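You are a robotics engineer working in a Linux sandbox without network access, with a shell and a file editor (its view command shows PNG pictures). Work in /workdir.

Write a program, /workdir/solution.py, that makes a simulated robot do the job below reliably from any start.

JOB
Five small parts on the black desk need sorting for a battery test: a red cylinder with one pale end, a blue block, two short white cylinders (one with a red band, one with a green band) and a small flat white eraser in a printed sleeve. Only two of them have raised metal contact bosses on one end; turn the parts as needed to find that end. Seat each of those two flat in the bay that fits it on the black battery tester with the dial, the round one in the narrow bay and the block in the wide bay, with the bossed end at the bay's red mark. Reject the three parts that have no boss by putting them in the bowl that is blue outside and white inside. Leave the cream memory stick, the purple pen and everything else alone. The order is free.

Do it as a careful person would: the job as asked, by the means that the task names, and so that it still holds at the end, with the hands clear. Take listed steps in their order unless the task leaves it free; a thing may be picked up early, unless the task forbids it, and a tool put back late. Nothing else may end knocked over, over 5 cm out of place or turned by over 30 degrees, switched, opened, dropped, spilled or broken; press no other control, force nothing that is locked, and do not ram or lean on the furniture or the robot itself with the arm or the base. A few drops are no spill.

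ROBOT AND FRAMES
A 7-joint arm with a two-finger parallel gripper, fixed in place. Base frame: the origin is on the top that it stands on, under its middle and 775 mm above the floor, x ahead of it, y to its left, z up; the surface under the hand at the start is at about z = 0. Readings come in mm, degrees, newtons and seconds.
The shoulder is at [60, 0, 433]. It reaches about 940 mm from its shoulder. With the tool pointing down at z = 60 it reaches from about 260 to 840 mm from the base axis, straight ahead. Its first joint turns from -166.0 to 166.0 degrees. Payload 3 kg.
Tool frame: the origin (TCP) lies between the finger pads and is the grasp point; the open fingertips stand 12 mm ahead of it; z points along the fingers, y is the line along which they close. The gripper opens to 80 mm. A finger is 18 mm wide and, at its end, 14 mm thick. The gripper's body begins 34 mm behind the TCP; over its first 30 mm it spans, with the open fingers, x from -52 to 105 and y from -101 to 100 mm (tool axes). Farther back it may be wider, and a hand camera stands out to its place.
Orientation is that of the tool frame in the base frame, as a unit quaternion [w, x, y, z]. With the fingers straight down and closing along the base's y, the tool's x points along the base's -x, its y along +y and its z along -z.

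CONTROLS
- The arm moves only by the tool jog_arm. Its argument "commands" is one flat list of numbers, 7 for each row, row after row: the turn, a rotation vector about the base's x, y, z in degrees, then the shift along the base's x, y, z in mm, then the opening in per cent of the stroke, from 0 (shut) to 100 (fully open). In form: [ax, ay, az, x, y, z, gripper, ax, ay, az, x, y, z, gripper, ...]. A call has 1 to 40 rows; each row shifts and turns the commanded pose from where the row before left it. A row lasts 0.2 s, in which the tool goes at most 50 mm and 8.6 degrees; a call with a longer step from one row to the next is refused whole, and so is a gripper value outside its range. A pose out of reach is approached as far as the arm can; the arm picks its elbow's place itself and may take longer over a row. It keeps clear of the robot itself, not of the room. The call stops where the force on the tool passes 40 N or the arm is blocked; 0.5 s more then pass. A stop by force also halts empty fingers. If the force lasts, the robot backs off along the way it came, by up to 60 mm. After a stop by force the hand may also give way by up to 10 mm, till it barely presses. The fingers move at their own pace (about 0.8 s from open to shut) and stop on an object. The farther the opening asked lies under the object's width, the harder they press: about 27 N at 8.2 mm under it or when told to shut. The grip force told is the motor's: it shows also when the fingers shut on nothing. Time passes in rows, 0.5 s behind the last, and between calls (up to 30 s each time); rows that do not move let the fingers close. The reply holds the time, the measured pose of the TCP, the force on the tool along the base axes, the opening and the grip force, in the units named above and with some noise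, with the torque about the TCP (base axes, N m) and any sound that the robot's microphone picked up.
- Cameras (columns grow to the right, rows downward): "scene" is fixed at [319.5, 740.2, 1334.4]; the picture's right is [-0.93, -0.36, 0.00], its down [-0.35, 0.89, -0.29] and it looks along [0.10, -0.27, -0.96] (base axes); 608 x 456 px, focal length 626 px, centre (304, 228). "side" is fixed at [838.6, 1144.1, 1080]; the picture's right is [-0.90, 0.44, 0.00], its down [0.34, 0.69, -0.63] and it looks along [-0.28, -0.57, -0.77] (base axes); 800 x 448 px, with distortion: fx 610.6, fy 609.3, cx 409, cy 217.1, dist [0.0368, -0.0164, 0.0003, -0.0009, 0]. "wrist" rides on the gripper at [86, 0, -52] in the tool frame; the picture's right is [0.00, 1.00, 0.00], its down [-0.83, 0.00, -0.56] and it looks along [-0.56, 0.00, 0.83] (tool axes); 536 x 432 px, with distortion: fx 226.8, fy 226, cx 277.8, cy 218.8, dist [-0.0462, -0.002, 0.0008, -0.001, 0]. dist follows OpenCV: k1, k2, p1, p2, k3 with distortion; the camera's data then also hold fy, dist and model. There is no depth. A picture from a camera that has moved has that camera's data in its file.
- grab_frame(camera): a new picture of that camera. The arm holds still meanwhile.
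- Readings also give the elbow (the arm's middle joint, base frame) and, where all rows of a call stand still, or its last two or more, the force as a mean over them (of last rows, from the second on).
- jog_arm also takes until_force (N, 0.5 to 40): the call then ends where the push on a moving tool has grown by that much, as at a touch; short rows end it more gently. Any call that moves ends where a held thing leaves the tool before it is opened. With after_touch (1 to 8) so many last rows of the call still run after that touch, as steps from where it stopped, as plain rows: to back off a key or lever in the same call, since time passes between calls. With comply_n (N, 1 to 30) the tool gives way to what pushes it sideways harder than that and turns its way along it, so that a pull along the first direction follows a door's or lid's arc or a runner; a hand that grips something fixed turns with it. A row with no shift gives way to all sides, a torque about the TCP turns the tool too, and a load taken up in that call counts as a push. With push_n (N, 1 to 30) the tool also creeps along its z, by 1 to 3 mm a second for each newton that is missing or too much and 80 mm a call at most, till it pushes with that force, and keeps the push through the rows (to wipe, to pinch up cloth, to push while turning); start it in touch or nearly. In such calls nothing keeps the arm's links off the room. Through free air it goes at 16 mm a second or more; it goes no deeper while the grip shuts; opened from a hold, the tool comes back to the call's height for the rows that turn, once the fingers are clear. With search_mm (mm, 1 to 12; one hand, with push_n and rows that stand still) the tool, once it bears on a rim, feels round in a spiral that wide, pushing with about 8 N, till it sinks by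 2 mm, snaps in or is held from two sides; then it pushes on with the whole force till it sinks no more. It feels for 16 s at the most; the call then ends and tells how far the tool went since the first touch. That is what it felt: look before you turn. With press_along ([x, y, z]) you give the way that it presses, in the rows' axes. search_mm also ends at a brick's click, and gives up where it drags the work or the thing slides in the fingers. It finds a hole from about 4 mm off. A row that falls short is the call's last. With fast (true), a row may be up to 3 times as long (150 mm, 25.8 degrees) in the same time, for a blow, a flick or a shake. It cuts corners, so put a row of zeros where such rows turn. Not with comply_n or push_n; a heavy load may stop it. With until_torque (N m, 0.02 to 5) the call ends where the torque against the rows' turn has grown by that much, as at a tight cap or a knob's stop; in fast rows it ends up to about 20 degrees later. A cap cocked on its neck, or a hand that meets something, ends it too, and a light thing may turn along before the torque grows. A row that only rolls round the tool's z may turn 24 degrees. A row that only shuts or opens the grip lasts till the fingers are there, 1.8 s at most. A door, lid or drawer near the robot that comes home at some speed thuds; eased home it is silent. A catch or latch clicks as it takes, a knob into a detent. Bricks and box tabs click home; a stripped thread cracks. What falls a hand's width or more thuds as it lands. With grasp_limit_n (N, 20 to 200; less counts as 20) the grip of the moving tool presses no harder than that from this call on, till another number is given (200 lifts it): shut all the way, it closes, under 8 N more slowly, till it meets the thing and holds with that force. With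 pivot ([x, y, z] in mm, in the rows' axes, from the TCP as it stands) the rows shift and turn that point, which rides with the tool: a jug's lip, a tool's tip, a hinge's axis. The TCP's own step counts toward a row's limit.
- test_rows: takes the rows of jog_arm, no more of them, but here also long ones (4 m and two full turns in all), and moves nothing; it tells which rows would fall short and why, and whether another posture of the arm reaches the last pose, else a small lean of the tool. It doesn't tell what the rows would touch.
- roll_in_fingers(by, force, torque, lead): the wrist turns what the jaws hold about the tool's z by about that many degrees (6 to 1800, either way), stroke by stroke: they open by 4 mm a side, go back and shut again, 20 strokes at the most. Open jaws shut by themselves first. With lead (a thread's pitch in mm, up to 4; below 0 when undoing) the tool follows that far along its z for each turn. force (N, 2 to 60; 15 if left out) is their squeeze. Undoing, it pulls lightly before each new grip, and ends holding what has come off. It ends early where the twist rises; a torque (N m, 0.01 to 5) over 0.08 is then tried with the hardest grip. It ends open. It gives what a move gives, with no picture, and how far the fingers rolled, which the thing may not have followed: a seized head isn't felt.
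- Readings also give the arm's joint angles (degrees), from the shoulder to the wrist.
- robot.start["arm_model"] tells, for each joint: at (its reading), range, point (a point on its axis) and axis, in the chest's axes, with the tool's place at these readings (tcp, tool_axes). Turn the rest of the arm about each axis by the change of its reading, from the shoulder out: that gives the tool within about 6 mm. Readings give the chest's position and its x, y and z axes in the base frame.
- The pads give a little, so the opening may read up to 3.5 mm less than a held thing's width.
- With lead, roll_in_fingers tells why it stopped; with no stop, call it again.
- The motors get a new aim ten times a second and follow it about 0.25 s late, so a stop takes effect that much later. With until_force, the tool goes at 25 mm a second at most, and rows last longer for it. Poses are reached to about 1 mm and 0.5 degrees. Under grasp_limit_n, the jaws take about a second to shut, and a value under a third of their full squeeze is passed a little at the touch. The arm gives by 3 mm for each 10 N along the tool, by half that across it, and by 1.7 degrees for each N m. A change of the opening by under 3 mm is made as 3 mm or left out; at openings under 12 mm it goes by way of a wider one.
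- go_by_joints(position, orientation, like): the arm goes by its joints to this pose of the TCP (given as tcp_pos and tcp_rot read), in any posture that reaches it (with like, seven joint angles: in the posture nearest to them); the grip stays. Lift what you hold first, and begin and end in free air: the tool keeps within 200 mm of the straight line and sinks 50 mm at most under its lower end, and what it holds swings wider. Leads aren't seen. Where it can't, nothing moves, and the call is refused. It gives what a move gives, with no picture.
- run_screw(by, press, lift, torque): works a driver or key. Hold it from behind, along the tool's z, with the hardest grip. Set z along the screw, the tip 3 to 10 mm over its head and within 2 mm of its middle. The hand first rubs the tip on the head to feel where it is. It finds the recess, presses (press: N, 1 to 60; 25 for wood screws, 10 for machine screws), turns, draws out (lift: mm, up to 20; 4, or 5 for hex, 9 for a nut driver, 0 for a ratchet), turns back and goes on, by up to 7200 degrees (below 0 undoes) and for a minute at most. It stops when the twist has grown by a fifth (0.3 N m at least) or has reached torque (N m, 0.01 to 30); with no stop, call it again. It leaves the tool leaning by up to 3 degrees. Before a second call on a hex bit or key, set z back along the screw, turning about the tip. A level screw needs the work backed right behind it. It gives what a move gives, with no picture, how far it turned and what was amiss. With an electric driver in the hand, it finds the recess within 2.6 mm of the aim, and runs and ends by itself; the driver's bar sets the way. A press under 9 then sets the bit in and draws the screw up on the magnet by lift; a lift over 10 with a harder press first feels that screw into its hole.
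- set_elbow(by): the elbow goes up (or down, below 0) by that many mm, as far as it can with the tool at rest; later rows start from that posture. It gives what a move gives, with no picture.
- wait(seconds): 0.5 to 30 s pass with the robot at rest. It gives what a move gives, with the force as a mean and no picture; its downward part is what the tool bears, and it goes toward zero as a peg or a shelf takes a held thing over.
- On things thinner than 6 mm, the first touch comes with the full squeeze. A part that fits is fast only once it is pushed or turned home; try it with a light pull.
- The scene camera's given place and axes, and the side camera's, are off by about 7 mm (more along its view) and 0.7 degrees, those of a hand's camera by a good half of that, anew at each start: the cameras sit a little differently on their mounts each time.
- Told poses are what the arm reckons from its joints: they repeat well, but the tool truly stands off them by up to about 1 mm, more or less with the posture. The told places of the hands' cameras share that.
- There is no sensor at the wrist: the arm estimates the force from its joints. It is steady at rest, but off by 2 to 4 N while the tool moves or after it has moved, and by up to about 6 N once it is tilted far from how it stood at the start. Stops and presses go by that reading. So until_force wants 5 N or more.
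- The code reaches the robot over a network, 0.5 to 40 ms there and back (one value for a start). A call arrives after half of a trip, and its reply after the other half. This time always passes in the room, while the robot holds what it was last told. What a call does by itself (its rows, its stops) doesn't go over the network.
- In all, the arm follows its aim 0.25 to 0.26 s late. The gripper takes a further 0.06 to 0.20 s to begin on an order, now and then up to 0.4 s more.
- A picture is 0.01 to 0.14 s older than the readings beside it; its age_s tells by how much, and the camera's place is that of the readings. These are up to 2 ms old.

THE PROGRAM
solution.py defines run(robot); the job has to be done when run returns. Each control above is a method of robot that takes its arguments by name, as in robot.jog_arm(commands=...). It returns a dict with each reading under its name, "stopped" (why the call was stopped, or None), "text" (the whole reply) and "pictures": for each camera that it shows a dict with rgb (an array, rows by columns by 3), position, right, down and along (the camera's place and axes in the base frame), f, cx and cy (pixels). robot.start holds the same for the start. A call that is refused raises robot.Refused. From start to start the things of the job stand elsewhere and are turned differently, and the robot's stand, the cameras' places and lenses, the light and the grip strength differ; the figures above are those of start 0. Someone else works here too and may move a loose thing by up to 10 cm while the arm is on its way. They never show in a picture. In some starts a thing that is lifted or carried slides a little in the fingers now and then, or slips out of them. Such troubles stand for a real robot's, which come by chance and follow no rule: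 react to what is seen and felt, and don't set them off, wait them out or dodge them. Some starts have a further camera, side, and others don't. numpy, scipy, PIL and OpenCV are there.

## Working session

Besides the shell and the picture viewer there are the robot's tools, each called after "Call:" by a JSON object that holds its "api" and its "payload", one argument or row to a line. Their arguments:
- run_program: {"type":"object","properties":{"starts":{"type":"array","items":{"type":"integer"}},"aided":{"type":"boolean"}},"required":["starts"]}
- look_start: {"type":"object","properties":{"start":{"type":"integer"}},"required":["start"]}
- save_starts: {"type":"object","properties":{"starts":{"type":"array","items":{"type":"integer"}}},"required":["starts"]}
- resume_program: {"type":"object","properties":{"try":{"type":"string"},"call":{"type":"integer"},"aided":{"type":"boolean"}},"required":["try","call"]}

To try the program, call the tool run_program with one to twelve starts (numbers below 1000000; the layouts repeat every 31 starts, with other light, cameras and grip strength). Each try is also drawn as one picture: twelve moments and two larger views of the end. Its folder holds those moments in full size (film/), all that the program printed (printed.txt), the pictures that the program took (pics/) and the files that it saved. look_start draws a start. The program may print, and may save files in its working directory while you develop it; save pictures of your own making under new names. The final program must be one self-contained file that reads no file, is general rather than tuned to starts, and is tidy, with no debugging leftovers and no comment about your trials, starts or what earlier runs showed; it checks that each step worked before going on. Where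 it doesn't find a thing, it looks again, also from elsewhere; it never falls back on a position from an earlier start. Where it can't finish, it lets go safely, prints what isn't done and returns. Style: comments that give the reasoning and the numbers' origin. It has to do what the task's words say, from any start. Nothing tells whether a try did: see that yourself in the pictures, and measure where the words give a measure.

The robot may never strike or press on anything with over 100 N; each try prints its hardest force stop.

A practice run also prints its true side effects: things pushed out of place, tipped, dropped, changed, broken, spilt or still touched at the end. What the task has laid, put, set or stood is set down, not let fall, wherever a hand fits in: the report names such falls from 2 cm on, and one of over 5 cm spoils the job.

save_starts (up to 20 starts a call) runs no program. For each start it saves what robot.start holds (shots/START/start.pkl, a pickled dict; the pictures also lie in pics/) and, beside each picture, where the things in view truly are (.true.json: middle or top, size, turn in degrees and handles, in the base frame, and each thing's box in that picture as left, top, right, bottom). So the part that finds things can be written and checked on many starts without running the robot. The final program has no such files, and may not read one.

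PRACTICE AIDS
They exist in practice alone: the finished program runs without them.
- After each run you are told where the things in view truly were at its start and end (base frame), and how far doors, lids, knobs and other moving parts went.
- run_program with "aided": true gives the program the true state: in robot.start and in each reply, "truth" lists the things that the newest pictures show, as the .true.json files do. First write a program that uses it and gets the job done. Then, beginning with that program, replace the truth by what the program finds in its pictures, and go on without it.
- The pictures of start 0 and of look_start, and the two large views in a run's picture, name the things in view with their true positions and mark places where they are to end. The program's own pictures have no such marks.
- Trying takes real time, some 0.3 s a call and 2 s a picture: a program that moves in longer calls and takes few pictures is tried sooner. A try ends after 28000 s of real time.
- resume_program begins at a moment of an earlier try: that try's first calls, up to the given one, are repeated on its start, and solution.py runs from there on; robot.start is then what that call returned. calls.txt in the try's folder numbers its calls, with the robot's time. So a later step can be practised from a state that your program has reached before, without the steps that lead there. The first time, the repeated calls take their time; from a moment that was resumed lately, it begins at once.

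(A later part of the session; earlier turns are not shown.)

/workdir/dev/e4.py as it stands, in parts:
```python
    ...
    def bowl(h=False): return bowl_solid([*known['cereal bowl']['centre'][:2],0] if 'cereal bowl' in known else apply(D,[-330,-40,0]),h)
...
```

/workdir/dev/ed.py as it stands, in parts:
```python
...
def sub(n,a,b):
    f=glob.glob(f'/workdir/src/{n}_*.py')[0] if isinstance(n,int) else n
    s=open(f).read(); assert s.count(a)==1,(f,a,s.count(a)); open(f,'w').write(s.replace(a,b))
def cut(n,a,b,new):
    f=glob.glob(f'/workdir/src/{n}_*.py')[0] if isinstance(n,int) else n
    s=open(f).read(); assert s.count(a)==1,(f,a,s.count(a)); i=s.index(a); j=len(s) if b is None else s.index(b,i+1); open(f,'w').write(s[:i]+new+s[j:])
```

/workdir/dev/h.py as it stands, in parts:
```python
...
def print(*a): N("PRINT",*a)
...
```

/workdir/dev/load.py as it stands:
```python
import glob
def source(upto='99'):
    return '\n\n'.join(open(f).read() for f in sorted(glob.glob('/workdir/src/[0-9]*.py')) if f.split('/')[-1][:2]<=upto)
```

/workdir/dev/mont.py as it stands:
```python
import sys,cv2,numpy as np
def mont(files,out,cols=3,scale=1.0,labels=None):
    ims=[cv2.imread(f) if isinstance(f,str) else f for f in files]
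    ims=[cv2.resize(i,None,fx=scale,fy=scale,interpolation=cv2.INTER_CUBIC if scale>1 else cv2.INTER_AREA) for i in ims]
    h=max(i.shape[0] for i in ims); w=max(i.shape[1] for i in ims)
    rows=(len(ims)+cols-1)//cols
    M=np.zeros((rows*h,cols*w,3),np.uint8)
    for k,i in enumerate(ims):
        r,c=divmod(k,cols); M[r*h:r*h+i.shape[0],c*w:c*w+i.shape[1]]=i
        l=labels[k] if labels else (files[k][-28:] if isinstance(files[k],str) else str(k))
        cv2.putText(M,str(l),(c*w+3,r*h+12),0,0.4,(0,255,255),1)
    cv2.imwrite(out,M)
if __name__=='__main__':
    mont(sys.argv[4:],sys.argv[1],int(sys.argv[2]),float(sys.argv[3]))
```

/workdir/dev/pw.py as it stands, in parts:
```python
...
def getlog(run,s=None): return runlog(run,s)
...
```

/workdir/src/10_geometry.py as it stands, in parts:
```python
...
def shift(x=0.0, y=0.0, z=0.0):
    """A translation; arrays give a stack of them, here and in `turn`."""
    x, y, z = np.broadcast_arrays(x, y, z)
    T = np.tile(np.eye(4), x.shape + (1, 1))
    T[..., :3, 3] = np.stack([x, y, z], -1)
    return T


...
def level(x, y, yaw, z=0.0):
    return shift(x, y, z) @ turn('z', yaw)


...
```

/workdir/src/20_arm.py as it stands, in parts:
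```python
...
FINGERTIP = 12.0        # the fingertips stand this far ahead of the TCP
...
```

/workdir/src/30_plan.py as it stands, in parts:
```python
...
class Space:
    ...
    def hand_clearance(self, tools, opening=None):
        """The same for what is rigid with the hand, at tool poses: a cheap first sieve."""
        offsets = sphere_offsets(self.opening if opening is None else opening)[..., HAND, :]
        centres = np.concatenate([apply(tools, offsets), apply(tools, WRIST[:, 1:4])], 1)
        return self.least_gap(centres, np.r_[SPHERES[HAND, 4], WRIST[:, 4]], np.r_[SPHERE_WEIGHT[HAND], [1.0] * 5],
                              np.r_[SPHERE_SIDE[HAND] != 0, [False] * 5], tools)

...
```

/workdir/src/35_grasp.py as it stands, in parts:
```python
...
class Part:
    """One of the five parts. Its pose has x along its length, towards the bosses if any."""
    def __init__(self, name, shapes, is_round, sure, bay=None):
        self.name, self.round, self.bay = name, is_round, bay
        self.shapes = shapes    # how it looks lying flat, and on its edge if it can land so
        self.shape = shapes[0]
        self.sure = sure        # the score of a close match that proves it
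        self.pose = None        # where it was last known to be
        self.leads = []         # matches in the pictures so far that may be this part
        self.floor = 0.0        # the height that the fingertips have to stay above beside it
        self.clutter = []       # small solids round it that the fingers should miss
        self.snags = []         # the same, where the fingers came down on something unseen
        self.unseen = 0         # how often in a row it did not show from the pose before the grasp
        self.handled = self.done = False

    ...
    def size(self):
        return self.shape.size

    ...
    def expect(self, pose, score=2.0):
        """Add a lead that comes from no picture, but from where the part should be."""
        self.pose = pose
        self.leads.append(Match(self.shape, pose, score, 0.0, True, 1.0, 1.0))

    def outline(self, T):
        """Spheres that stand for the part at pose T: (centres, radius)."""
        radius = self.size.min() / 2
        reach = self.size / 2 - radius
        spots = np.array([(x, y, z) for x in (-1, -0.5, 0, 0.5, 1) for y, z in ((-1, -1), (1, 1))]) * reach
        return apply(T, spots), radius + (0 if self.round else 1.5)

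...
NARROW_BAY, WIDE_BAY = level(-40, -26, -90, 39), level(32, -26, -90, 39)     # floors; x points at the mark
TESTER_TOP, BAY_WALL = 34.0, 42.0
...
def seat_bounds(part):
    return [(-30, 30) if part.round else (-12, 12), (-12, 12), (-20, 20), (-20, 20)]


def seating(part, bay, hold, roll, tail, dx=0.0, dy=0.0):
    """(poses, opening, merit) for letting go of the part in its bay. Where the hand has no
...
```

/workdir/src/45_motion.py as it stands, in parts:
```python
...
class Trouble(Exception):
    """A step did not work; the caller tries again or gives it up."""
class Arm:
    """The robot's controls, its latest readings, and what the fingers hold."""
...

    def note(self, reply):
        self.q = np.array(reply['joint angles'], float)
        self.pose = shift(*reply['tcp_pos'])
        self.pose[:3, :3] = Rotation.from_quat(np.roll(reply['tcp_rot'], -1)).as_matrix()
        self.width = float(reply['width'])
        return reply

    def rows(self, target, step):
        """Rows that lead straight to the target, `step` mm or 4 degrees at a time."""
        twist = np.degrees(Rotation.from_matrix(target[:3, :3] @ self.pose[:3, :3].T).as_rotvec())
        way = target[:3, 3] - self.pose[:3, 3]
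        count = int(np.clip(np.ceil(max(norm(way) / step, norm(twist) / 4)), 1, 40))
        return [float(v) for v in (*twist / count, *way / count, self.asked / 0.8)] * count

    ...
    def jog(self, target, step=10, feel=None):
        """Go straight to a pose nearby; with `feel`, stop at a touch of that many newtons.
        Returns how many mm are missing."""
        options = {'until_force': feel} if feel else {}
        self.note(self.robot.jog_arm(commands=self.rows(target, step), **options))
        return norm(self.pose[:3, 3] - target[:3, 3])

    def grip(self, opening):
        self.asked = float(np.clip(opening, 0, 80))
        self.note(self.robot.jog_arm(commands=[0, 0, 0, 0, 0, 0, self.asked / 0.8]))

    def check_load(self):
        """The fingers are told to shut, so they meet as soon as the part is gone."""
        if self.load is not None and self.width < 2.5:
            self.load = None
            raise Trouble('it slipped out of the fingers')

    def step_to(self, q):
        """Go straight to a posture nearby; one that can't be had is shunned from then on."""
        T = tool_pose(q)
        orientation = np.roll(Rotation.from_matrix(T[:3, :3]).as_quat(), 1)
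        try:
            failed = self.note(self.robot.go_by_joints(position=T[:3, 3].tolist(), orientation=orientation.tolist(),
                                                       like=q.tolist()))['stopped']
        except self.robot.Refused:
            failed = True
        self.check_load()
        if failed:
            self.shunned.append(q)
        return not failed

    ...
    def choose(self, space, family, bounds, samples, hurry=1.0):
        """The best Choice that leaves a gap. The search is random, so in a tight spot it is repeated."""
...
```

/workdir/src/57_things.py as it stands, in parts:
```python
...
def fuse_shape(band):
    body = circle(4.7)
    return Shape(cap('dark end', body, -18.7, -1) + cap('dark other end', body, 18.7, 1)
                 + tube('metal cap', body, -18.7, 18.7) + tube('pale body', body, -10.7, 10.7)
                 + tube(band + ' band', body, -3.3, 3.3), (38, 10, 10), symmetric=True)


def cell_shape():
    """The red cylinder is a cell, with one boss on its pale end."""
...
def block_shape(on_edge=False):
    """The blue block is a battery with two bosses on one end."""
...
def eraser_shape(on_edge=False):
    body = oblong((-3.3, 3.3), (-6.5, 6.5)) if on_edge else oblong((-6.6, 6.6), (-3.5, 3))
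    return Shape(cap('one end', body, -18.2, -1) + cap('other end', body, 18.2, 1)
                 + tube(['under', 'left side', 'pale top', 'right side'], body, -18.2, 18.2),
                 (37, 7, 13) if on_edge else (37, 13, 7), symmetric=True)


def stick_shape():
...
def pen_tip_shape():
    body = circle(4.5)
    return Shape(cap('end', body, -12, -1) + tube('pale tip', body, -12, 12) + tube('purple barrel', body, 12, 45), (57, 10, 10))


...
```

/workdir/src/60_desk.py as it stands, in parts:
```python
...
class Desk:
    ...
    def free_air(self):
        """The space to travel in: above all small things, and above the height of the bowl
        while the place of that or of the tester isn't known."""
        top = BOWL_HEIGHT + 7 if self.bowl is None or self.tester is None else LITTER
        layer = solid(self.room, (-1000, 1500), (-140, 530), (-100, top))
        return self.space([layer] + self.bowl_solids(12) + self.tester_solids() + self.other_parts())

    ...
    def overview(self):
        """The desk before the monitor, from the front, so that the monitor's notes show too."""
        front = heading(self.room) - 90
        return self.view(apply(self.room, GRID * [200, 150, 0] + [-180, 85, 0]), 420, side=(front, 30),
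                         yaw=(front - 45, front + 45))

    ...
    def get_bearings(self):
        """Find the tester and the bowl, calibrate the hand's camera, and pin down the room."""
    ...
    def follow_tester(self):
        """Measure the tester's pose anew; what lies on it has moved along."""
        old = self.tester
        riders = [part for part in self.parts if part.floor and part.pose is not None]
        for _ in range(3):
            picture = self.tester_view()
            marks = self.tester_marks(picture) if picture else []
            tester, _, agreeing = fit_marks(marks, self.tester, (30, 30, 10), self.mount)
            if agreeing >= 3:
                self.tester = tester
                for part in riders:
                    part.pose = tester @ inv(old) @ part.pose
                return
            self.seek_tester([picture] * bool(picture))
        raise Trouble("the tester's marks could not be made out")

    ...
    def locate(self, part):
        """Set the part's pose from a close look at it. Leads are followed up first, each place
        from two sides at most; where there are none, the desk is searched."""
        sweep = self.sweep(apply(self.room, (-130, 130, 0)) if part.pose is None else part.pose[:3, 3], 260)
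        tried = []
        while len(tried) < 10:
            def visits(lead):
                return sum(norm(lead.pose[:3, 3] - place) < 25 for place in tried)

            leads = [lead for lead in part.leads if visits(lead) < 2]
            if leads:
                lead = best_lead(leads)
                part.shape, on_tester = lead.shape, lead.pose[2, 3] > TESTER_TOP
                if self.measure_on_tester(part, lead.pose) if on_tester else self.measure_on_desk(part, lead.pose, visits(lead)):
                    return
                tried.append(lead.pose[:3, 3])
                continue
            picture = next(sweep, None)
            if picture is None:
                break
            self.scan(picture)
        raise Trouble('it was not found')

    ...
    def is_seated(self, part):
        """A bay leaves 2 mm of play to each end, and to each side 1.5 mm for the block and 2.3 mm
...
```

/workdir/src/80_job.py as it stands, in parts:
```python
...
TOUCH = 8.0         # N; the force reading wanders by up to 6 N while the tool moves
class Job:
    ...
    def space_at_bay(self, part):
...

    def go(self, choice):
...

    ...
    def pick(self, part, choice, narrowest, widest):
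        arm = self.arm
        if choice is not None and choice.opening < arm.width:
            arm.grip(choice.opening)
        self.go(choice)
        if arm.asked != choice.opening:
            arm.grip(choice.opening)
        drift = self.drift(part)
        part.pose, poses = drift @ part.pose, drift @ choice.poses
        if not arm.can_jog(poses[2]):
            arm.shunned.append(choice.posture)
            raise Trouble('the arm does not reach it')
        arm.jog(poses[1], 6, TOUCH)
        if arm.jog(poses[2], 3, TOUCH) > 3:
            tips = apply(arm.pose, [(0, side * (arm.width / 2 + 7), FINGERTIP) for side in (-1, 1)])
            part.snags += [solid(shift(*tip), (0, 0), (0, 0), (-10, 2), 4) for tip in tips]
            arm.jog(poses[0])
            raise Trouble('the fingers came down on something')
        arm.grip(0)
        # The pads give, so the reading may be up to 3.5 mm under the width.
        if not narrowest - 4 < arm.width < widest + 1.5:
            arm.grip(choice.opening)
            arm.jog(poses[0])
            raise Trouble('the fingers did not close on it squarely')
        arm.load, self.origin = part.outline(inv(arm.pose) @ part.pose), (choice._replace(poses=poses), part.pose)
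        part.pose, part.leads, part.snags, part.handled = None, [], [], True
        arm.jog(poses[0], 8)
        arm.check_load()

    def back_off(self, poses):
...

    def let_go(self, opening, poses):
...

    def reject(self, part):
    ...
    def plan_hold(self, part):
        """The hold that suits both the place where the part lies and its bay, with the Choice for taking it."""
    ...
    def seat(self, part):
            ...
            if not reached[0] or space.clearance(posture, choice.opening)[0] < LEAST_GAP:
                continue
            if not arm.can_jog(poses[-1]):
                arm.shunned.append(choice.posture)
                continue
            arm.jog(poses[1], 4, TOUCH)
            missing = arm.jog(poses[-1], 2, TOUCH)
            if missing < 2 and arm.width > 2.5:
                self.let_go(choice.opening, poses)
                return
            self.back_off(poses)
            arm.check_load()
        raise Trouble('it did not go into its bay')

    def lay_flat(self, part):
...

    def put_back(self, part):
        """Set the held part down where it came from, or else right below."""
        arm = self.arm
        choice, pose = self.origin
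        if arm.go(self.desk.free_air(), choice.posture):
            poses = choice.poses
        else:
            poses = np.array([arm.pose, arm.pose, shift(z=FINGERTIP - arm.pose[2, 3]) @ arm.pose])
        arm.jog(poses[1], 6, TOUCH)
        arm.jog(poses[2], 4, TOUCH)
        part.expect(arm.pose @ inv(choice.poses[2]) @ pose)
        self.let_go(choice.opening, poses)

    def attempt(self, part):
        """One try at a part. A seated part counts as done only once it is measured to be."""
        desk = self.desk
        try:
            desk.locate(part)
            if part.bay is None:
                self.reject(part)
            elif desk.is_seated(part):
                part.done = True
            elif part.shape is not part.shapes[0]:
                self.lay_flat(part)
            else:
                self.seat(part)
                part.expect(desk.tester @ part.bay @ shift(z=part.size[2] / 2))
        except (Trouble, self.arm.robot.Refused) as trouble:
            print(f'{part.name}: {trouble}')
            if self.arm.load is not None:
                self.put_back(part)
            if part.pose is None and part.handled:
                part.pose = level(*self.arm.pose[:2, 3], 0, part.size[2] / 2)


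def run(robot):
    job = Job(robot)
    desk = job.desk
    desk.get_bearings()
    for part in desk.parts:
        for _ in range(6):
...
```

```bash
cd /workdir/dev; cat h.py mk.py ed.py sm.sh t2.py pw.py; ls ../runs
```

```text
# ---- DEV harness
import pickle,time,builtins,traceback
np.set_printoptions(suppress=True,linewidth=200,precision=1)
DEV=dict(truth=[],log=[],n=0,clock=0,job=None,calls=0,moves=[],at={})
def N(*a):
    with open('notes.txt','a') as f: builtins.print('[%d|%.0fs]'%(DEV['calls'],DEV['clock']),*a,file=f)
def print(*a): N("PRINT",*a)
TN={'the cylinder with the red band':'cartridge fuse','the cylinder with the green band':'cartridge fuse','the eraser':'eraser','the red cylinder':'aa cell','the blue block':'nine volt battery'}
def tpose(part,near):
    c=[t for t in DEV['truth'] if t['name']==TN[part.name]]
    if not c: return None,None
    t=min(c,key=lambda t:norm(t['centre']-near[:3,3])); return level(*t['centre'][:2],t['yaw']-(0 if part.name=='the eraser' else 90),t['centre'][2]),t
def err(part,X):
    T,t=tpose(part,X)
    if T is None: return 'notruth'
    E=inv(T)@X; return 'err %s %.0fdeg tilt %s'%(E[:3,3],wrap(heading(E),180 if part.shape.symmetric else 360),t['tilt'])
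def ttester():
    a=[t for t in DEV['truth'] if t['name']=='tester cell bay']; b=[t for t in DEV['truth'] if t['name']=='tester nine volt bay']
    if not(a and b): return None
    D=turn('z',a[0]['yaw']); o=(np.array(a[0]['top'])+np.array(b[0]['top']))/2-apply(D,[-4,-26,0]); D[:2,3]=o[:2]; return D
def perr(A,B): return 'none' if A is None or B is None else '%s %.1fdeg'%((inv(A)@B)[:2,3],heading(inv(A)@B))
class Spy:
    def __init__(s,r): s.r=r; s.start=r.start; s.Refused=r.Refused; DEV['truth']=r.start.get('truth',[])
    def __getattr__(s,k):
        def f(**kw):
            DEV['calls']+=1; j=DEV['job']; q0=j.arm.q; t0=DEV['clock']
            try: o=getattr(s.r,k)(**kw)
            except s.r.Refused as e: N('REFUSED',k,str(e)[:30],q0,np.array(kw.get('like',0)),j.arm.width,Space(STAND,j.arm.width).clearance(between(q0,np.array(kw.get('like',q0)))).min()); DEV['calls']-=1; DEV['moves'].append(dict(k='refused',q0=q0,q=np.array(kw.get('like',q0)),w=j.arm.width,load=j.arm.load)); raise
            DEV['clock']=o.get('clock',DEV['clock'])
            if 'joint angles' in o: DEV['moves'].append(dict(k=k,call=DEV['calls'],q0=q0,q=np.array(o['joint angles']),dt=DEV['clock']-t0,w=o['width'],load=j.arm.load,truth=o.get('truth'),like=kw.get('like')))
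            for t in o.get('truth',[]):
                if t['name'] in ('cereal bowl','battery tester','pen','memory stick','pocket camera','headphones'):
                    old=DEV['at'].setdefault(t['name'],t)
                    if norm(np.subtract(old['centre'],t['centre']))>1.8 or abs(old['yaw']-t['yaw'])>1.5: N('SHIFTED',t['name'],old['centre'],t['centre'],old['yaw'],t['yaw']); DEV['at'][t['name']]=t
            if o.get('stopped'): N('STOPPED',k,o['stopped'][:40],o.get('wrist_force'),o.get('tcp_pos'))
            if k=='grab_frame':
                DEV['truth']=o.get('truth',[]); DEV['n']+=1; j=DEV['job']; d=j.desk
                DEV['log'].append(dict(n=DEV['n'],call=DEV['calls'],cam=kw['camera'],data={a:b for a,b in o['pictures'][kw['camera']].items() if a!='rgb'},png=cv2.imencode('.png',np.asarray(o['pictures'][kw['camera']]['rgb']))[1],truth=DEV['truth'],q=j.arm.q,tool=j.arm.pose,width=j.arm.width,mount=d.mount,tester=d.tester,room=d.room,bowl=d.bowl,stack=[f.name for f in traceback.extract_stack() if f.name not in('f','g')][-7:],part=DEV.get('part')))
            return o
        return f
def trace(owner,name,show):
    old=getattr(owner,name) if owner else globals()[name]
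    def g(*a,**k):
        r=old(*a,**k); s=show(r,*a,**k)
        if s is not None: N(name,s)
        return r
    setattr(owner,name,g) if owner else globals().__setitem__(name,g)
_ji=Job.__init__
def ji(s,r): DEV['job']=s; DEV['D']=ttester(); _ji(s,r); N('room0',perr(DEV['D'],s.desk.room))
Job.__init__=ji
_ja=Job.attempt
def ja(s,p): DEV['part']=p.name; N('=====',p.name); return _ja(s,p)
Job.attempt=ja
trace(Desk,'get_bearings',lambda r,d:'room %s doubt %s tester %s leads %s'%(perr(DEV['D'],d.room),d.doubt,perr(DEV['D'],d.tester),[len(p.leads) for p in d.parts]))
trace(Desk,'fit_notes',lambda r,d,p:r)
trace(Desk,'seek_bowl',lambda r,d,p:'#%d %s'%(DEV['n'],apply(inv(d.room),d.bowl)))
trace(Desk,'seek_tester',lambda r,d,p:'#%d %s'%(DEV['n'],perr(d.room,d.tester)))
trace(None,'fit_marks',lambda r,m,*a:'#%d %d/%d %s'%(DEV['n'],r[2],len(m),perr(ttester(),r[0])))
trace(Desk,'view',lambda r,d,sp,*a,**k:None if r else 'FAILED %s %s'%(apply(inv(d.room),sp.mean(0)),k))
trace(Desk,'scan',lambda r,d,p:'#%d '%DEV['n']+' '.join('%s:%.2f@%d,%d,%d'%(q.name.split()[-2 if 'band' in q.name else -1],m.score,*apply(inv(d.room),m.pose[:3,3])) for q,m in r))
trace(Desk,'measure_on_desk',lambda r,d,p,*a:'%s %s clutter %d'%(r,err(p,p.pose) if r else '',len(p.clutter)))
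trace(Desk,'measure_on_tester',lambda r,d,p,*a:'%s %s'%(r,err(p,p.pose)))
def _seated(r,d,p):
    if p.pose[2,3]<30: return None
    T,t=tpose(p,p.pose); D=ttester()
    return '%s ends %s true %s'%(r,(apply(inv(d.tester@p.bay)@p.pose,np.array([(-.5,0,0),(.5,0,0)])*p.size)-np.array([(-.5,0,.5),(.5,0,.5)])*p.size).ravel(),None if T is None or D is None else ((inv(D@p.bay)@T)[:3,3],round(heading(inv(D@p.bay)@T)),t['tilt'],t['foot_top_z']))
trace(Desk,'is_seated',_seated)
trace(Job,'drift',lambda r,j,p:'#%d moved %.1f unseen %d %s'%(DEV['n'],norm((r@p.pose-p.pose)[:3,3]),p.unseen,err(p,r@p.pose)))
trace(Job,'pick',lambda r,j,p,c,*w:'x %s gap %.0f width %.1f'%(c.x,c.gap,j.arm.width))
trace(Job,'go',lambda r,j,c:None if j.arm.load is None else 'x %s gap %.0f'%(c.x,c.gap))
trace(None,'find_slide',lambda r,pic,p,h:'#%d %s -> %s'%(DEV['n'],r and round(r,1),err(p,pic.tool@inv(h)@shift(r or 0))))
trace(None,'new_in_bowl',lambda r,*a:'#%d %d'%(DEV['n'],r))
trace(Arm,'jog',lambda r,a,*x:None if r<1.2 else 'missing %.1f'%r)
trace(Arm,'go',lambda r,*a:None if r else 'FAILED')
trace(None,'way_out',lambda r,sp,*a:None if len(r)==1 else sp.clearance(r))
_run=run
def run(robot):
    t=time.process_time()
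    try: _run(Spy(robot))
    except Exception: N(traceback.format_exc()[-900:]); builtins.print('CRASH')
    finally:
        N('END cpu %.0f'%(time.process_time()-t)); pickle.dump(dict(log=DEV['log'],moves=DEV['moves'],start=dict(robot.start)),open('log.pkl','wb'))
import sys,load
open('/workdir/solution.py','w').write(load.source(sys.argv[1])+'\n'+'\n'.join(open(f).read() for f in sys.argv[2:]))
import glob
def sub(n,a,b):
    f=glob.glob(f'/workdir/src/{n}_*.py')[0] if isinstance(n,int) else n
    s=open(f).read(); assert s.count(a)==1,(f,a,s.count(a)); open(f,'w').write(s.replace(a,b))
def cut(n,a,b,new):
    f=glob.glob(f'/workdir/src/{n}_*.py')[0] if isinstance(n,int) else n
    s=open(f).read(); assert s.count(a)==1,(f,a,s.count(a)); i=s.index(a); j=len(s) if b is None else s.index(b,i+1); open(f,'w').write(s[:i]+new+s[j:])
#!/bin/bash
# short digest of the notes of a run
for d in /workdir/runs/$1_start*; do echo "## $d"; grep -E "${2:-room0|get_bear|PRINT|SHIFTED|REFUSED|STOPPED|FAILED|is_seated|Trace|Error|END|False|way_out}" $d/notes.txt | cut -c1-${3:-190} | sed 's/the cylinder with the //; s/array//'; done
from pw import *
for s in map(int,sys.argv[2:]):
    G=getlog(sys.argv[1],s); D=next(T for T in (ttester(l['truth']) for l in G['log']) if T is not None)
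    for name,bay in (('aa cell',NARROW_BAY),('nine volt battery',WIDE_BAY)):
        last=None
        for m in G['moves']:
            t=[t for t in m.get('truth') or [] if t['name']==name]
            if not t: continue
            t=t[0]; p=apply(inv(D@bay),t['centre'])
            if norm(p)<45 and t['centre']!=last:
                last=t['centre']; T=inv(D@bay)@tool_pose(m['q']); print(s,name[:2],m['call'],m['k'][:4],p.round(1),wrap(t['yaw']-90-heading(D@bay)).round(),t['tilt'],'w',m['w'],'tcp',T[:3,3].round(1),T[:3,2])
from common import *
import load,time,sys,types; exec(load.source('80'))
np.set_printoptions(suppress=True,linewidth=200,precision=2)
def getlog(run,s=None): return runlog(run,s)
def pic(l,mount=None,solids=None):
    d=dict(l['data'],rgb=cv2.imdecode(l['png'],1)); arm=types.SimpleNamespace(q=l['q'],pose=l['tool'],width=l['width'])
    p=Picture(d,arm,(l['mount'] if mount is None else mount) if l['cam']=='wrist' else None); p.hide(STAND+list(solids or [])); return p
def shot(p,sc=1,g=.7):
    im=p.rgb.copy(); im[p.hidden]=im[p.hidden]*.7+[30,0,30]; return cv2.resize(bgr(gam(im,g)),None,fx=sc,fy=sc,interpolation=cv2.INTER_CUBIC)
def draw(im,p,shape,pose,sc=1,col=(0,255,255)):
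    uv=p.project(apply(pose,shape.corners)); facing=((apply(inv(pose),p.place)-shape.anchors)*shape.normals).sum(1)>0
    for (k,sl),f in zip(shape.faces,facing):
        if f:
            for x in (uv[sl]+.5)*sc-.5: cv2.circle(im,tuple(np.round(x).astype(int)),1,col,-1)
    return im
def crop(im,p,at,half,sc=1):
    c=(p.project(at)+.5)*sc-.5; return cv2.getRectSubPix(im,(2*half,2*half),tuple(map(float,c)))
def ttester(T):
    a=[t for t in T if t['name']=='tester cell bay']; b=[t for t in T if t['name']=='tester nine volt bay']
    if not(a and b): return None
    D=turn('z',a[0]['yaw']); o=(np.array(a[0]['top'])+np.array(b[0]['top']))/2-apply(D,[-4,-26,0]); D[:2,3]=o[:2]; return D
003_start3
004_start13
005_start0
006_start15
007_start0
008_start0
009_start0
010_start0
011_start3
012_start0
013_start33
013_start39
013_start43
013_start44
013_start45
013_start47
013_start54
013_start59
013_start60
013_start62
014_start0
015_start0
016_start60
017_start0
018_start3
019_start11
019_start3
019_start39
019_start62
020_start11
020_start3
020_start39
020_start8
```

View /workdir/start0/pics/000_scene.png

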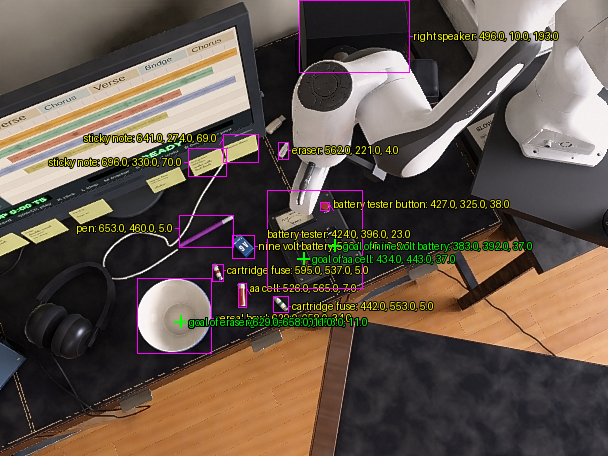

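```bash
cd /workdir; cat runs/020_start8/notes.txt | cut -c1-200 | tail -60; ls runs/020_start8; cd dev; python3 t2.py 020 8 | cut -c1-160
```

```text
[44|83s] drift #13 moved 0.2 unseen 0 err [0.3 0.1 0. ] -0deg tilt 90
[49|89s] jog missing 1.3
[49|89s] pick x [-5.9  4.7 -0.4 -0.5  6.9] gap 26 width 8.6
[52|96s] go x [-96.    0.8  -0.   -0.4  -5.1   8.9] gap 22
[59|103s] new_in_bowl #15 1195
[59|103s] ===== the eraser
[66|118s] scan #16 eraser:1.90@-147,388,3 eraser:1.72@32,281,3
[66|118s] measure_on_desk True err [-0.5  0.  -0.5] -1deg tilt 0 clutter 0
[77|146s] drift #17 moved 0.8 unseen 0 err [-0.5 -0.7 -0.5] -0deg tilt 0
[80|149s] jog missing 1.2
[83|152s] PRINT the eraser: the fingers did not close on it squarely
[83|152s] ===== the eraser
[85|154s] scan #18 eraser:1.94@-168,399,3
[85|154s] measure_on_desk True err [-0.5 -1.3 -0.5] -1deg tilt 0 clutter 0
[94|168s] drift #19 moved 0.8 unseen 0 err [-0.5 -0.5 -0.5] -1deg tilt 0
[99|174s] jog missing 1.3
[99|174s] pick x [-171.2  -16.3   -1.5    0.7    5.6] gap 18 width 12.1
[108|190s] go x [-127.8   -0.7    0.1    1.6    1.1    5.6] gap 15
[115|197s] new_in_bowl #21 1408
[115|197s] ===== the red cylinder
[117|198s] scan #22 cylinder:1.86@-190,-47,7
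[117|198s] measure_on_desk True err [-0.4 -0.9  0. ] -0deg tilt 90 clutter 0
[122|219s] drift #23 moved 0.1 unseen 0 err [-0.4 -1.   0. ] -0deg tilt 90
[127|224s] jog missing 1.5
[127|224s] pick x [-24.3  -1.7] gap 25 width 12.5
[129|232s] go x [15.5 -9.8 -0.5  2.4] gap 25
[130|232s] find_slide #24 -0.1 -> err [-0.8  0.   0.1] -3deg tilt 80
[130|232s] fit_marks #24 5/5 [0.5 0.5] -0.5deg
[136|239s] ===== the red cylinder
[138|241s] fit_marks #25 3/3 [0.8 0.1] -0.3deg
[140|244s] fit_marks #26 5/5 [1.  0.3] -0.3deg
[140|244s] measure_on_tester True err [-0.8  0.6  1.7] -0deg tilt 90
[140|244s] is_seated True ends [-2.5  0.4  2.1 -2.5  0.4  1.4] true (array([-2.1,  0.6,  7. ]), 0, 90, [37.0, 55.0])
[140|244s] ===== the blue block
[142|246s] scan #27 block:1.91@-147,54,8
[142|246s] measure_on_desk True err [ 0.9 -1.3 -0.5] -1deg tilt 90 clutter 0
[145|263s] drift #28 moved 0.3 unseen 0 err [ 0.9 -1.  -0.5] -1deg tilt 90
[150|268s] jog missing 1.2
[150|268s] pick x [-3.5  4.4] gap 25 width 25.1
[153|281s] go x [8.1 0.  7.7 5.8] gap 5
[154|281s] find_slide #29 0.8 -> err [0.8 0.6 1.8] 0deg tilt 93
[154|281s] fit_marks #29 1/1 [0.4 0.6] -0.4deg
[157|284s] STOPPED jog_arm stopped in row 5: the force on the tool  [1.6, -0.1, 0.1] [183.8, 172.4, 68.2]
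[157|284s] jog missing 2.2
[160|290s] go x [8.5 0.2 6.8 4. ] gap 6
[161|290s] find_slide #30 0.3 -> err [1.6 0.  1.8] 1deg tilt 93
[161|290s] fit_marks #30 1/1 [0.5 0.6] -0.4deg
[164|293s] jog missing 2.0
[165|294s] jog missing 2.2
[166|295s] way_out [ 5.7 40. ]
[168|301s] go x [ 8.7  0.   6.8 -1.3] gap 6
[169|301s] find_slide #31 0.0 -> err [ 1.8 -0.2  1.6] 1deg tilt 93
[169|301s] fit_marks #31 1/1 [0.9 0.3] -0.3deg
[172|304s] jog missing 1.8
[175|307s] ===== the blue block
[177|310s] fit_marks #32 3/3 [1.4 0.8] -0.3deg
[180|314s] fit_marks #33 2/2 [0.8 0.7] -0.4deg
[180|314s] measure_on_tester True err [ 0.1 -0.4 -0.5] -1deg tilt 90
[180|314s] is_seated True ends [-0.9 -0.6  0.6 -0.9 -1.3 -0.5] true (array([-1.4,  0.1,  9. ]), 0, 90, [39.0, 56.0])
[183|317s] END cpu 117
calls.txt
film
film.png
log.pkl
notes.txt
pics
printed.txt
solution.py
8 aa 129 go_b [ 0.  -1.5 34. ] 3.0 80 w 12.5 tcp [ 8.4 -3.8 45.9] [-0.18  0.25 -0.95]
8 aa 132 jog_ [-2.1  0.6 19. ] 4.0 79 w 12.5 tcp [ 6.7 -1.7 31.8] [-0.18  0.26 -0.95]
8 aa 133 jog_ [-1.4 -0.1 11. ] 4.0 79 w 12.8 tcp [ 8.2 -2.5 24.2] [-0.18  0.25 -0.95]
8 aa 134 jog_ [-2.1  0.6  7. ] 0.0 90 w 19.8 tcp [ 8.4 -2.3 22.9] [-0.18  0.25 -0.95]
8 ni 153 go_b [ -2.1 -10.5  31. ] -1.0 93 w 25.1 tcp [-15.1 -12.3  49.2] [ 0.2   0.14 -0.97]
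8 ni 156 jog_ [-0.7 -2.1 19. ] 0.0 93 w 25.1 tcp [-13.8  -3.7  36.5] [ 0.21  0.13 -0.97]
8 ni 157 jog_ [-1.4 -1.4 11. ] 0.0 93 w 25.1 tcp [-14.3  -3.5  29.2] [ 0.21  0.14 -0.97]
8 ni 158 jog_ [-1.4 -1.4 18. ] -1.0 93 w 25.1 tcp [-14.3  -2.7  35.4] [ 0.19  0.14 -0.97]
8 ni 159 jog_ [-2.8 -9.8 31. ] -1.0 93 w 25.1 tcp [-15.8 -12.2  49.4] [ 0.19  0.14 -0.97]
8 ni 160 go_b [-3.5 -9.1 31. ] -1.0 93 w 25.1 tcp [-15.5 -11.3  49. ] [ 0.2   0.14 -0.97]
8 ni 163 jog_ [-2.1 -0.6 18. ] 0.0 93 w 25.1 tcp [-14.7  -3.9  36.4] [ 0.2   0.14 -0.97]
8 ni 164 jog_ [-1.4 -1.4 11. ] -1.0 93 w 25.1 tcp [-14.2  -3.   29. ] [ 0.2   0.15 -0.97]
8 ni 165 jog_ [-2.8 -1.4 16. ] 0.0 94 w 25.1 tcp [-15.6  -4.   34. ] [ 0.19  0.14 -0.97]
8 ni 166 jog_ [-2.8 -8.4 31. ] -1.0 93 w 25.1 tcp [-16.3 -10.8  49.2] [ 0.2   0.14 -0.97]
8 ni 168 go_b [-7.8 -4.9 32. ] -1.0 93 w 25.1 tcp [-20.8  -7.5  50. ] [ 0.2   0.14 -0.97]
8 ni 171 jog_ [-1.4 -1.4 17. ] 0.0 93 w 25.1 tcp [-14.6  -3.9  35.4] [ 0.2   0.15 -0.97]
8 ni 172 jog_ [-1.4  0.1 11. ] 0.0 93 w 25.1 tcp [-13.9  -3.1  29.2] [ 0.21  0.14 -0.97]
8 ni 173 jog_ [-1.4  0.1  9. ] 0.0 90 w 31.9 tcp [-13.9  -2.7  27.9] [ 0.21  0.15 -0.97]
```

```bash
cd /workdir; sed -n 150,176p runs/020_start8/calls.txt | cut -c1-260; cd dev; cat common.py | head -40
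```

```text
150 268.3 s jog_arm
151 277.9 s go_by_joints
152 279.3 s go_by_joints
153 280.6 s go_by_joints
154 280.6 s grab_frame
155 280.8 s test_rows
156 282.1 s jog_arm
157 283.9 s jog_arm
158 284.8 s jog_arm
159 285.9 s jog_arm
160 290.1 s go_by_joints
161 290.1 s grab_frame
162 290.4 s test_rows
163 291.7 s jog_arm
164 293.2 s jog_arm
165 294.2 s jog_arm
166 295.3 s jog_arm
167 299.8 s go_by_joints
168 300.7 s go_by_joints
169 300.7 s grab_frame
170 301.0 s test_rows
171 302.4 s jog_arm
172 303.9 s jog_arm
173 304.8 s jog_arm
174 305.7 s jog_arm
175 307.1 s jog_arm
176 309.5 s go_by_joints
import pickle,json,glob,os,numpy as np
def truth(s):
    T={}
    for f in glob.glob(f'/workdir/shots/{s}/pics/*.true.json'):
        for t in json.load(open(f))['things']:
            k=(t['name'],tuple(t.get('centre',t.get('top'))))
            T[k]=t
    return list(T.values())
def deskframe(T):
    a=[t for t in T if t['name']=='tester cell bay'][0]
    yaw=np.radians(round(a['yaw']/45)*45)
    R=np.array([[np.cos(yaw),-np.sin(yaw),0],[np.sin(yaw),np.cos(yaw),0],[0,0,1]])
    b=[t for t in T if t['name']=='tester nine volt bay'][0]
    mid=(np.array(a['top'])+np.array(b['top']))/2
    o=mid-R@np.array([-4,-26,0]); o[2]=0
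    return R,o
def start(s): return pickle.load(open(f'/workdir/shots/{s}/start.pkl','rb'))
import cv2
def camR(c): return np.array([c['right'],c['down'],c['along']],float)
def camK(c): return np.array([[c['f'],0,c['cx']],[0,c.get('fy',c['f']),c['cy']],[0,0,1.]])
def proj(c,P):
    P=np.asarray(P,float).reshape(-1,3); X=(P-np.array(c['position']))@camR(c).T
    x=X[:,0]/X[:,2]; y=X[:,1]/X[:,2]
    k1,k2,p1,p2,k3=c.get('dist',[0]*5); r2=np.minimum(x*x+y*y,4)
    g=1+k1*r2+k2*r2*r2
    xd=x*g+2*p1*x*y+p2*(r2+2*x*x); yd=y*g+p1*(r2+2*y*y)+2*p2*x*y
    uv=np.c_[c['f']*xd+c['cx'],c.get('fy',c['f'])*yd+c['cy']]
    uv[(X[:,2]<5)|(x*x+y*y>3.5)]=np.nan
    return uv
def ray(c,uv):
    n=cv2.undistortPointsIter(np.asarray(uv,float).reshape(-1,1,2),camK(c),np.array(c.get('dist',[0.]*5),float),None,None,(3,30,1e-9)).reshape(-1,2)
    d=np.c_[n,np.ones(len(n))]@camR(c)
    return d/np.linalg.norm(d,axis=1)[:,None]
def todesk(c,R,o):
    c=dict(c); c['position']=R.T@(np.array(c['position'])-o)
    for k in ('right','down','along'): c[k]=R.T@np.array(c[k])
    return c
def dcam(s,name):
    R,o=deskframe(truth(s)); return todesk(start(s)['pictures'][name],R,o)
def tri(obs):
```

```bash
cd /workdir; cat > solution.py <<'EOF'
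import numpy as np
from scipy.spatial.transform import Rotation as R
def run(robot):
    np.set_printoptions(suppress=True,precision=2)
    o=robot.jog_arm(commands=[0,0,0,0,0,0,0])
    p0=np.array(o['tcp_pos']); r0=R.from_quat(np.roll(o['tcp_rot'],-1))
    def show(tag,o,cmd):
        print(tag,'cmd',cmd,'err',np.array(o['tcp_pos'])-p0-cmd,np.degrees((R.from_quat(np.roll(o['tcp_rot'],-1))*r0.inv()).as_rotvec()),o['stopped'] and o['stopped'][:30],o['wrist_force'],round(o['clock'],1))
    c=np.zeros(3)
    for d,n,uf in (((1,1,-3),4,8),((0,0,0),2,None),((0,0,0),5,None),((0,0,-1),4,8),((0,0,0),2,None),((0,0,4),4,None),((0,0,0),3,None),((-1,-1,0),4,None),((1,1,-3),4,None),((0,0,0),2,None),((.5,0,0),1,None),((.5,0,0),1,None),((0,.5,0),1,None),((0,.5,0),1,None),((0,0,3),4,None)):
        kw={'until_force':uf} if uf else {}
        o=robot.jog_arm(commands=[0,0,0,*d,0]*n,**kw); c=c+np.array(d)*n; show(f'{d}x{n}',o,c)
EOF
```

```text
(no output)
```

Call:
{"api": "resume_program", "payload": {
  "try": "020_start8",
  "call": 155
}}

```text
start 8: the program ran to its end; ended at 298 s after 16 calls; force stops 0; side effects: block blue is still touched; picture: runs/021_start8/film.png
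truly, at the start (base frame, mm): aa cell middle [314.0, 353.0, 7.0], turned 25.0 degrees; tester cell bay top [222.0, 231.0, 37.0], turned -135.0 degrees; nine volt battery middle [354.0, 252.0, 9.0], turned 65.0 degrees; tester nine volt bay top [171.0, 180.0, 37.0], turned -135.0 degrees; cartridge fuse middle [382.0, 325.0, 5.0], turned -135.0 degrees; cereal bowl middle [417.0, 446.0, 34.0], turned -135.0 degrees; cartridge fuse middle [230.0, 340.0, 5.0], turned -115.0 degrees; eraser middle [589.0, 12.0, 4.0], turned 1.0 degrees; right speaker middle [284.0, -202.0, 193.0], turned -155.0 degrees; memory stick middle [392.0, -42.0, 7.0], turned -115.0 degrees; white charging cord middle [521.0, 247.0, 2.0]; sketch middle [574.0, -203.0, 773.0], turned -135.0 degrees
truly, at the end (base frame, mm): aa cell middle [223.0, 229.0, 46.0], turned -135.0 degrees; tester cell bay top [222.0, 231.0, 37.0], turned -135.0 degrees; nine volt battery middle [185.0, 191.0, 70.0], turned -136.0 degrees; tester nine volt bay top [171.0, 180.0, 37.0], turned -135.0 degrees; cartridge fuse middle [414.0, 424.0, 13.0], turned 69.0 degrees; cereal bowl middle [417.0, 446.0, 34.0], turned -135.0 degrees; cartridge fuse middle [415.0, 434.0, 19.0], turned 167.0 degrees; eraser middle [402.0, 454.0, 12.0], turned 84.0 degrees; battery tester middle [212.0, 184.0, 23.0], turned -135.0 degrees; battery tester button middle [215.0, 113.0, 38.0], slid to -0.0 (shut 0.0, open 3.0); pocket camera middle [244.0, -18.0, 21.0], turned -129.0 degrees; right desk drawer middle [84.0, 23.0, -87.0], slid to 0.0 (shut 0.0, open 312.0); pen middle [441.0, 248.0, 5.0], turned -129.0 degrees; memory stick middle [392.0, -42.0, 7.0], turned -115.0 degrees; white charging cord middle [521.0, 247.0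, 2.0]; crumpled note middle [91.0, -140.0, 22.0], turned -115.0 degrees
truly, parts that move: battery tester button slides from 0 (shut) to 3 (open) mm: -0 at the start, -0 to -0 on the way, -0 at the end; interface mute button slides from 0 (shut) to 3 (open) mm: -0 at the start, -0 to -0 on the way, -0 at the end; piano a sharp one key slides from 0 (shut) to 9 (open) mm: -0 at the start, -0 to -0 on the way, -0 at the end; piano a one key slides from 0 (shut) to 9 (open) mm: -0 at the start, -0 to -0 on the way, -0 at the end; piano c sharp two key slides from 0 (shut) to 9 (open) mm: -0 at the start, -0 to -0 on the way, -0 at the end; interface line input button slides from 0 (shut) to 3 (open) mm: -0 at the start, -0 to -0 on the way, -0 at the end; right desk drawer slides from 0 (shut) to 312 (open) mm: 0 at the start, 0 to 0 on the way, 0 at the end
(1, 1, -3)x4 cmd [  4.   4. -12.] err [-0.5  0.2  0.3] [0. 0. 0.] None [0.1, -0.5, -1.9] 282.9
(0, 0, 0)x2 cmd [  4.   4. -12.] err [-0.5  0.2  0.4] [0. 0. 0.] None [0.1, -0.5, -1.9] 283.8
(0, 0, 0)x5 cmd [  4.   4. -12.] err [-0.6  0.2  0.4] [0. 0. 0.] None [0.1, -0.7, -1.8] 285.3
(0, 0, -1)x4 cmd [  4.   4. -16.] err [-0.3  0.1  0.1] [0. 0. 0.] None [-0.9, -0.6, -1.2] 286.6
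(0, 0, 0)x2 cmd [  4.   4. -16.] err [-0.2  0.1  0.3] [0. 0. 0.] None [-0.8, -0.6, -1.4] 287.5
(0, 0, 4)x4 cmd [4. 4. 0.] err [0.3 0.3 0.9] [ 0.1  -0.04 -0.01] None [-0.9, -0.8, -1.3] 288.8
(0, 0, 0)x3 cmd [4. 4. 0.] err [0.2 0.3 0.8] [0. 0. 0.] None [-0.8, -0.7, -1.4] 289.9
(-1, -1, 0)x4 cmd [0. 0. 0.] err [-0.7  0.4 -0.1] [0. 0. 0.] None [-0.1, -0.3, -1.8] 291.3
(1, 1, -3)x4 cmd [  4.   4. -12.] err [-0.2  0.3  0.7] [0. 0. 0.] None [-0.6, -0.8, -1.8] 292.6
(0, 0, 0)x2 cmd [  4.   4. -12.] err [-0.3  0.3  0.5] [0. 0. 0.] None [-0.5, -0.8, -2.0] 293.5
(0.5, 0, 0)x1 cmd [  4.5   4.  -12. ] err [-0.8  0.3  0.5] [0. 0. 0.] None [-0.6, -0.9, -1.9] 294.2
(0.5, 0, 0)x1 cmd [  5.   4. -12.] err [-0.1  0.2  0.4] [0. 0. 0.] None [-0.1, -0.1, -1.7] 294.9
(0, 0.5, 0)x1 cmd [  5.    4.5 -12. ] err [0.3 0.6 0.1] [0. 0. 0.] None [-0.5, -0.1, -2.1] 295.6
(0, 0.5, 0)x1 cmd [  5.   5. -12.] err [0.3 0.  0.1] [0. 0. 0.] None [-0.5, -0.3, -2.0] 296.4
(0, 0, 3)x4 cmd [5. 5. 0.] err [-0.2  0.1  0.2] [ 0.1  -0.04 -0.01] None [0.8, 0.2, -1.0] 297.7
```

```bash
cd /workdir/dev; cat > fake.py <<'EOF'
from pw import *
def fakejob(l):
    """A Job with the desk state of log entry l."""
    job=Job.__new__(Job); arm=job.arm=Arm.__new__(Arm); desk=job.desk=Desk.__new__(Desk); desk.arm=arm
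    arm.rng=np.random.default_rng(1); arm.q=l['q']; arm.pose=l['tool']; arm.width=arm.asked=l['width']; arm.load=None; arm.shunned=[]
    desk.room,desk.tester,desk.bowl,desk.mount,desk.doubt=l['room'],l['tester'],l['bowl'],l['mount'],0.0
    desk.parts=[Part('the cylinder with the red band', [fuse_shape('red')], True, 1.5),Part('the cylinder with the green band', [fuse_shape('green')], True, 1.5),Part('the eraser', [eraser_shape(), eraser_shape(on_edge=True)], False, 1.75),Part('the red cylinder', [cell_shape()], True, 1.5, NARROW_BAY),Part('the blue block', [block_shape(), block_shape(on_edge=True)], False, 1.5, WIDE_BAY)]
    desk.decoys=[stick_shape(), pen_tip_shape()]
    return job
def tp(l,name):
    t=[t for t in l['truth'] if t['name']==name][0]; return level(*t['centre'][:2],t['yaw']-(0 if name=='eraser' else 90),t['centre'][2])
EOF
cat > t3.py <<'EOF'
from fake import *
G=getlog('020',8); l=G['log'][21]; job=fakejob(l); arm=job.arm
part=job.desk.parts[3]; part.pose=tp(l,'aa cell')
old=arm.choose
def ch(*a,**k):
    c=old(*a,**k); print('  ',c and (c.x,round(c.gap,1),round(c.score,1))); return c
arm.choose=ch
hold,take=job.plan_hold(part)
arm.load=part.outline(inv(hold))
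c=arm.choose(job.space_at_bay(part), lambda x: seating(part, job.desk.tester @ part.bay, hold, *x.T), seat_bounds(part), 300, hurry=3)
sp=job.space_at_bay(part)
for roll in (0,8,15,22):
    print(roll,[sp.hand_clearance(seating(part, job.desk.tester @ part.bay, hold, np.array([roll]),np.array([t]))[0][:,-1],20).round(1)[0] for t in (0,-3,-6,-10)])
EOF
python3 t3.py
```

```text
   (array([ -7.57,   2.54,  10.21, -32.76,   2.24,  12.66,  -9.12]), np.float64(24.9), np.float64(21.4))
   (array([-32.62,   1.88]), np.float64(25.0), np.float64(18.5))
   (array([ 14.4 ,   6.61,  11.24, -27.86,   1.24,  14.26, -10.25]), np.float64(25.0), np.float64(27.1))
   (array([-26.39,  -0.31]), np.float64(25.0), np.float64(18.5))
   (array([ 14.31, -10.16,  -2.74,   1.68]), np.float64(25.0), np.float64(2.1))
0 [np.float64(-32.4), np.float64(-29.3), np.float64(-24.4), np.float64(-18.3)]
8 [np.float64(-5.1), np.float64(-3.0), np.float64(-0.0), np.float64(5.4)]
15 [np.float64(18.5), np.float64(21.6), np.float64(24.9), np.float64(27.5)]
22 [np.float64(40.0), np.float64(40.0), np.float64(40.0), np.float64(40.0)]
```

```bash
cd /workdir/dev; cat > e1.py <<'EOF'
from ed import *
sub(45,'''        self.width = float(reply['width'])
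        return reply
''','''        self.width = float(reply['width'])
        # Rows count from the commanded pose, which friction keeps the tool up to 1 mm short of.
        there = aim is not None and not reply['stopped'] and norm((aim - self.pose)[:3, 3]) < 2.5
        self.aim = aim if there else self.pose
        return reply
''')
sub(45,"def note(self, reply):","def note(self, reply, aim=None):")
sub(45,"target[:3, :3] @ self.pose[:3, :3].T","target[:3, :3] @ self.aim[:3, :3].T")
sub(45,"way = target[:3, 3] - self.pose[:3, 3]","way = target[:3, 3] - self.aim[:3, 3]")
sub(45,"commands=self.rows(target, step), **options))","commands=self.rows(target, step), **options), target)")
sub(45,"commands=[0, 0, 0, 0, 0, 0, self.asked / 0.8]))","commands=[0, 0, 0, 0, 0, 0, self.asked / 0.8]), self.aim)")
sub(45,'''            failed = self.note(self.robot.go_by_joints(position=T[:3, 3].tolist(), orientation=orientation.tolist(),
                                                       like=q.tolist()))['stopped']
''','''            reply = self.robot.go_by_joints(position=T[:3, 3].tolist(), orientation=orientation.tolist(), like=q.tolist())
            failed = self.note(reply, T)['stopped']
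''')
sub(35,"        self.handled = self.done = False","        self.missed = 0         # how many searches of the whole desk did not find it\n        self.handled = self.done = False")
sub(60,"        raise Trouble('it was not found')","        part.missed += 1\n        raise Trouble('it was not found')")
sub(60,'''                for part in riders:
                    part.pose = tester @ inv(old) @ part.pose
''','''                for part in riders:
                    part.leads = []
                    part.expect(tester @ inv(old) @ part.pose)
''')
sub(80,'''        arm.jog(poses[0], 8)
        arm.check_load()
''','''        for other in self.desk.parts:       # what is seated is checked again after any further work
            other.done = other.done and other.bay is None
        arm.jog(poses[0], 8)
        arm.check_load()
''')
sub(80,'''                self.let_go(choice.opening, poses)
                return
            self.back_off(poses)''','''                self.let_go(choice.opening, poses)
                part.floor = BAY_WALL
                part.expect(desk.tester @ part.bay @ shift(z=part.size[2] / 2))
                return
            self.back_off(poses)''')
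cut(80,"    def put_back(self, part):",None,'''    def put_back(self, part):
        """Set the held part down where it came from, or else right below."""
        arm = self.arm
        choice, pose = self.origin
        try:
            poses = choice.poses if arm.go(self.desk.free_air(), choice.posture) else None
        except Trouble:     # it slipped out on the way
            return
        if poses is None:
            poses = np.array([arm.pose, arm.pose, shift(z=FINGERTIP - arm.pose[2, 3]) @ arm.pose])
        arm.jog(poses[1], 6, TOUCH)
        arm.jog(poses[2], 4, TOUCH)
        part.expect(arm.pose @ inv(choice.poses[2]) @ pose)
        self.let_go(choice.opening, poses)

    def attempt(self, part):
        """One try at a part. A seated part counts as done only once it is measured to be."""
        desk = self.desk
        try:
            desk.locate(part)
            if part.bay is None:
                self.reject(part)
                return
            if part.shape is not part.shapes[0]:
                self.lay_flat(part)
            elif not desk.is_seated(part):
                self.seat(part)
                desk.locate(part)
            part.done = desk.is_seated(part)
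        except Trouble as trouble:
            print(f'Trouble with {part.name}: {trouble}.')
            if self.arm.load is not None:
                self.put_back(part)
            if part.pose is None and part.handled:      # the search begins where it left the hand
                part.pose, part.floor = level(*self.arm.pose[:2, 3], 0, part.size[2] / 2), 0.0

    def sort(self):
        """A part that resists three tries waits for the next round, when its neighbours are gone."""
        for _ in range(3):
            for part in self.desk.parts:
                for _ in range(3):
                    if not part.done and part.missed < 2:
                        self.attempt(part)


def run(robot):
    job = Job(robot)
    try:
        job.desk.get_bearings()
        job.sort()
        job.desk.overview()     # this takes the hand well clear
    except (Trouble, robot.Refused) as trouble:
        print(f'Giving up: {trouble}.')
    for part in job.desk.parts:
        if not part.done:
            print(f'Not done: {part.name} is not known to be in', 'the bowl.' if part.bay is None else 'its bay.')
''')
EOF
python3 e1.py; grep -n "self.tester\b" ../src/60_desk.py | head -50 >/dev/null; python3 mk.py 99; python3 -c "import ast;ast.parse(open('/workdir/solution.py').read())"; grep -n "note(robot.start)" ../src/45*
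```

```text
18:        self.note(robot.start)
```

```bash
cd /workdir/dev; cat > e1.py <<'EOF'
from ed import *
sub(80,'''        for other in self.desk.parts:       # what is seated is checked again after any further work
            other.done = other.done and other.bay is None
''','''        for other in self.desk.parts:
            if other.done and other.bay is not None:    # what is seated is checked again after further work
                other.done = False
                other.expect(other.pose)
''')
cut(80,'''                self.reject(part)
                return''',"        except Trouble as trouble:",'''                self.reject(part)
            elif part.shape is not part.shapes[0]:
                self.lay_flat(part)
            elif desk.is_seated(part):
                part.done = True
            else:
                self.seat(part)
                desk.locate(part)
                part.done = desk.is_seated(part)
''')
EOF
python3 e1.py; python3 mk.py 99; wc /workdir/solution.py
```

```text
  1951  13076 100383 /workdir/solution.py
```

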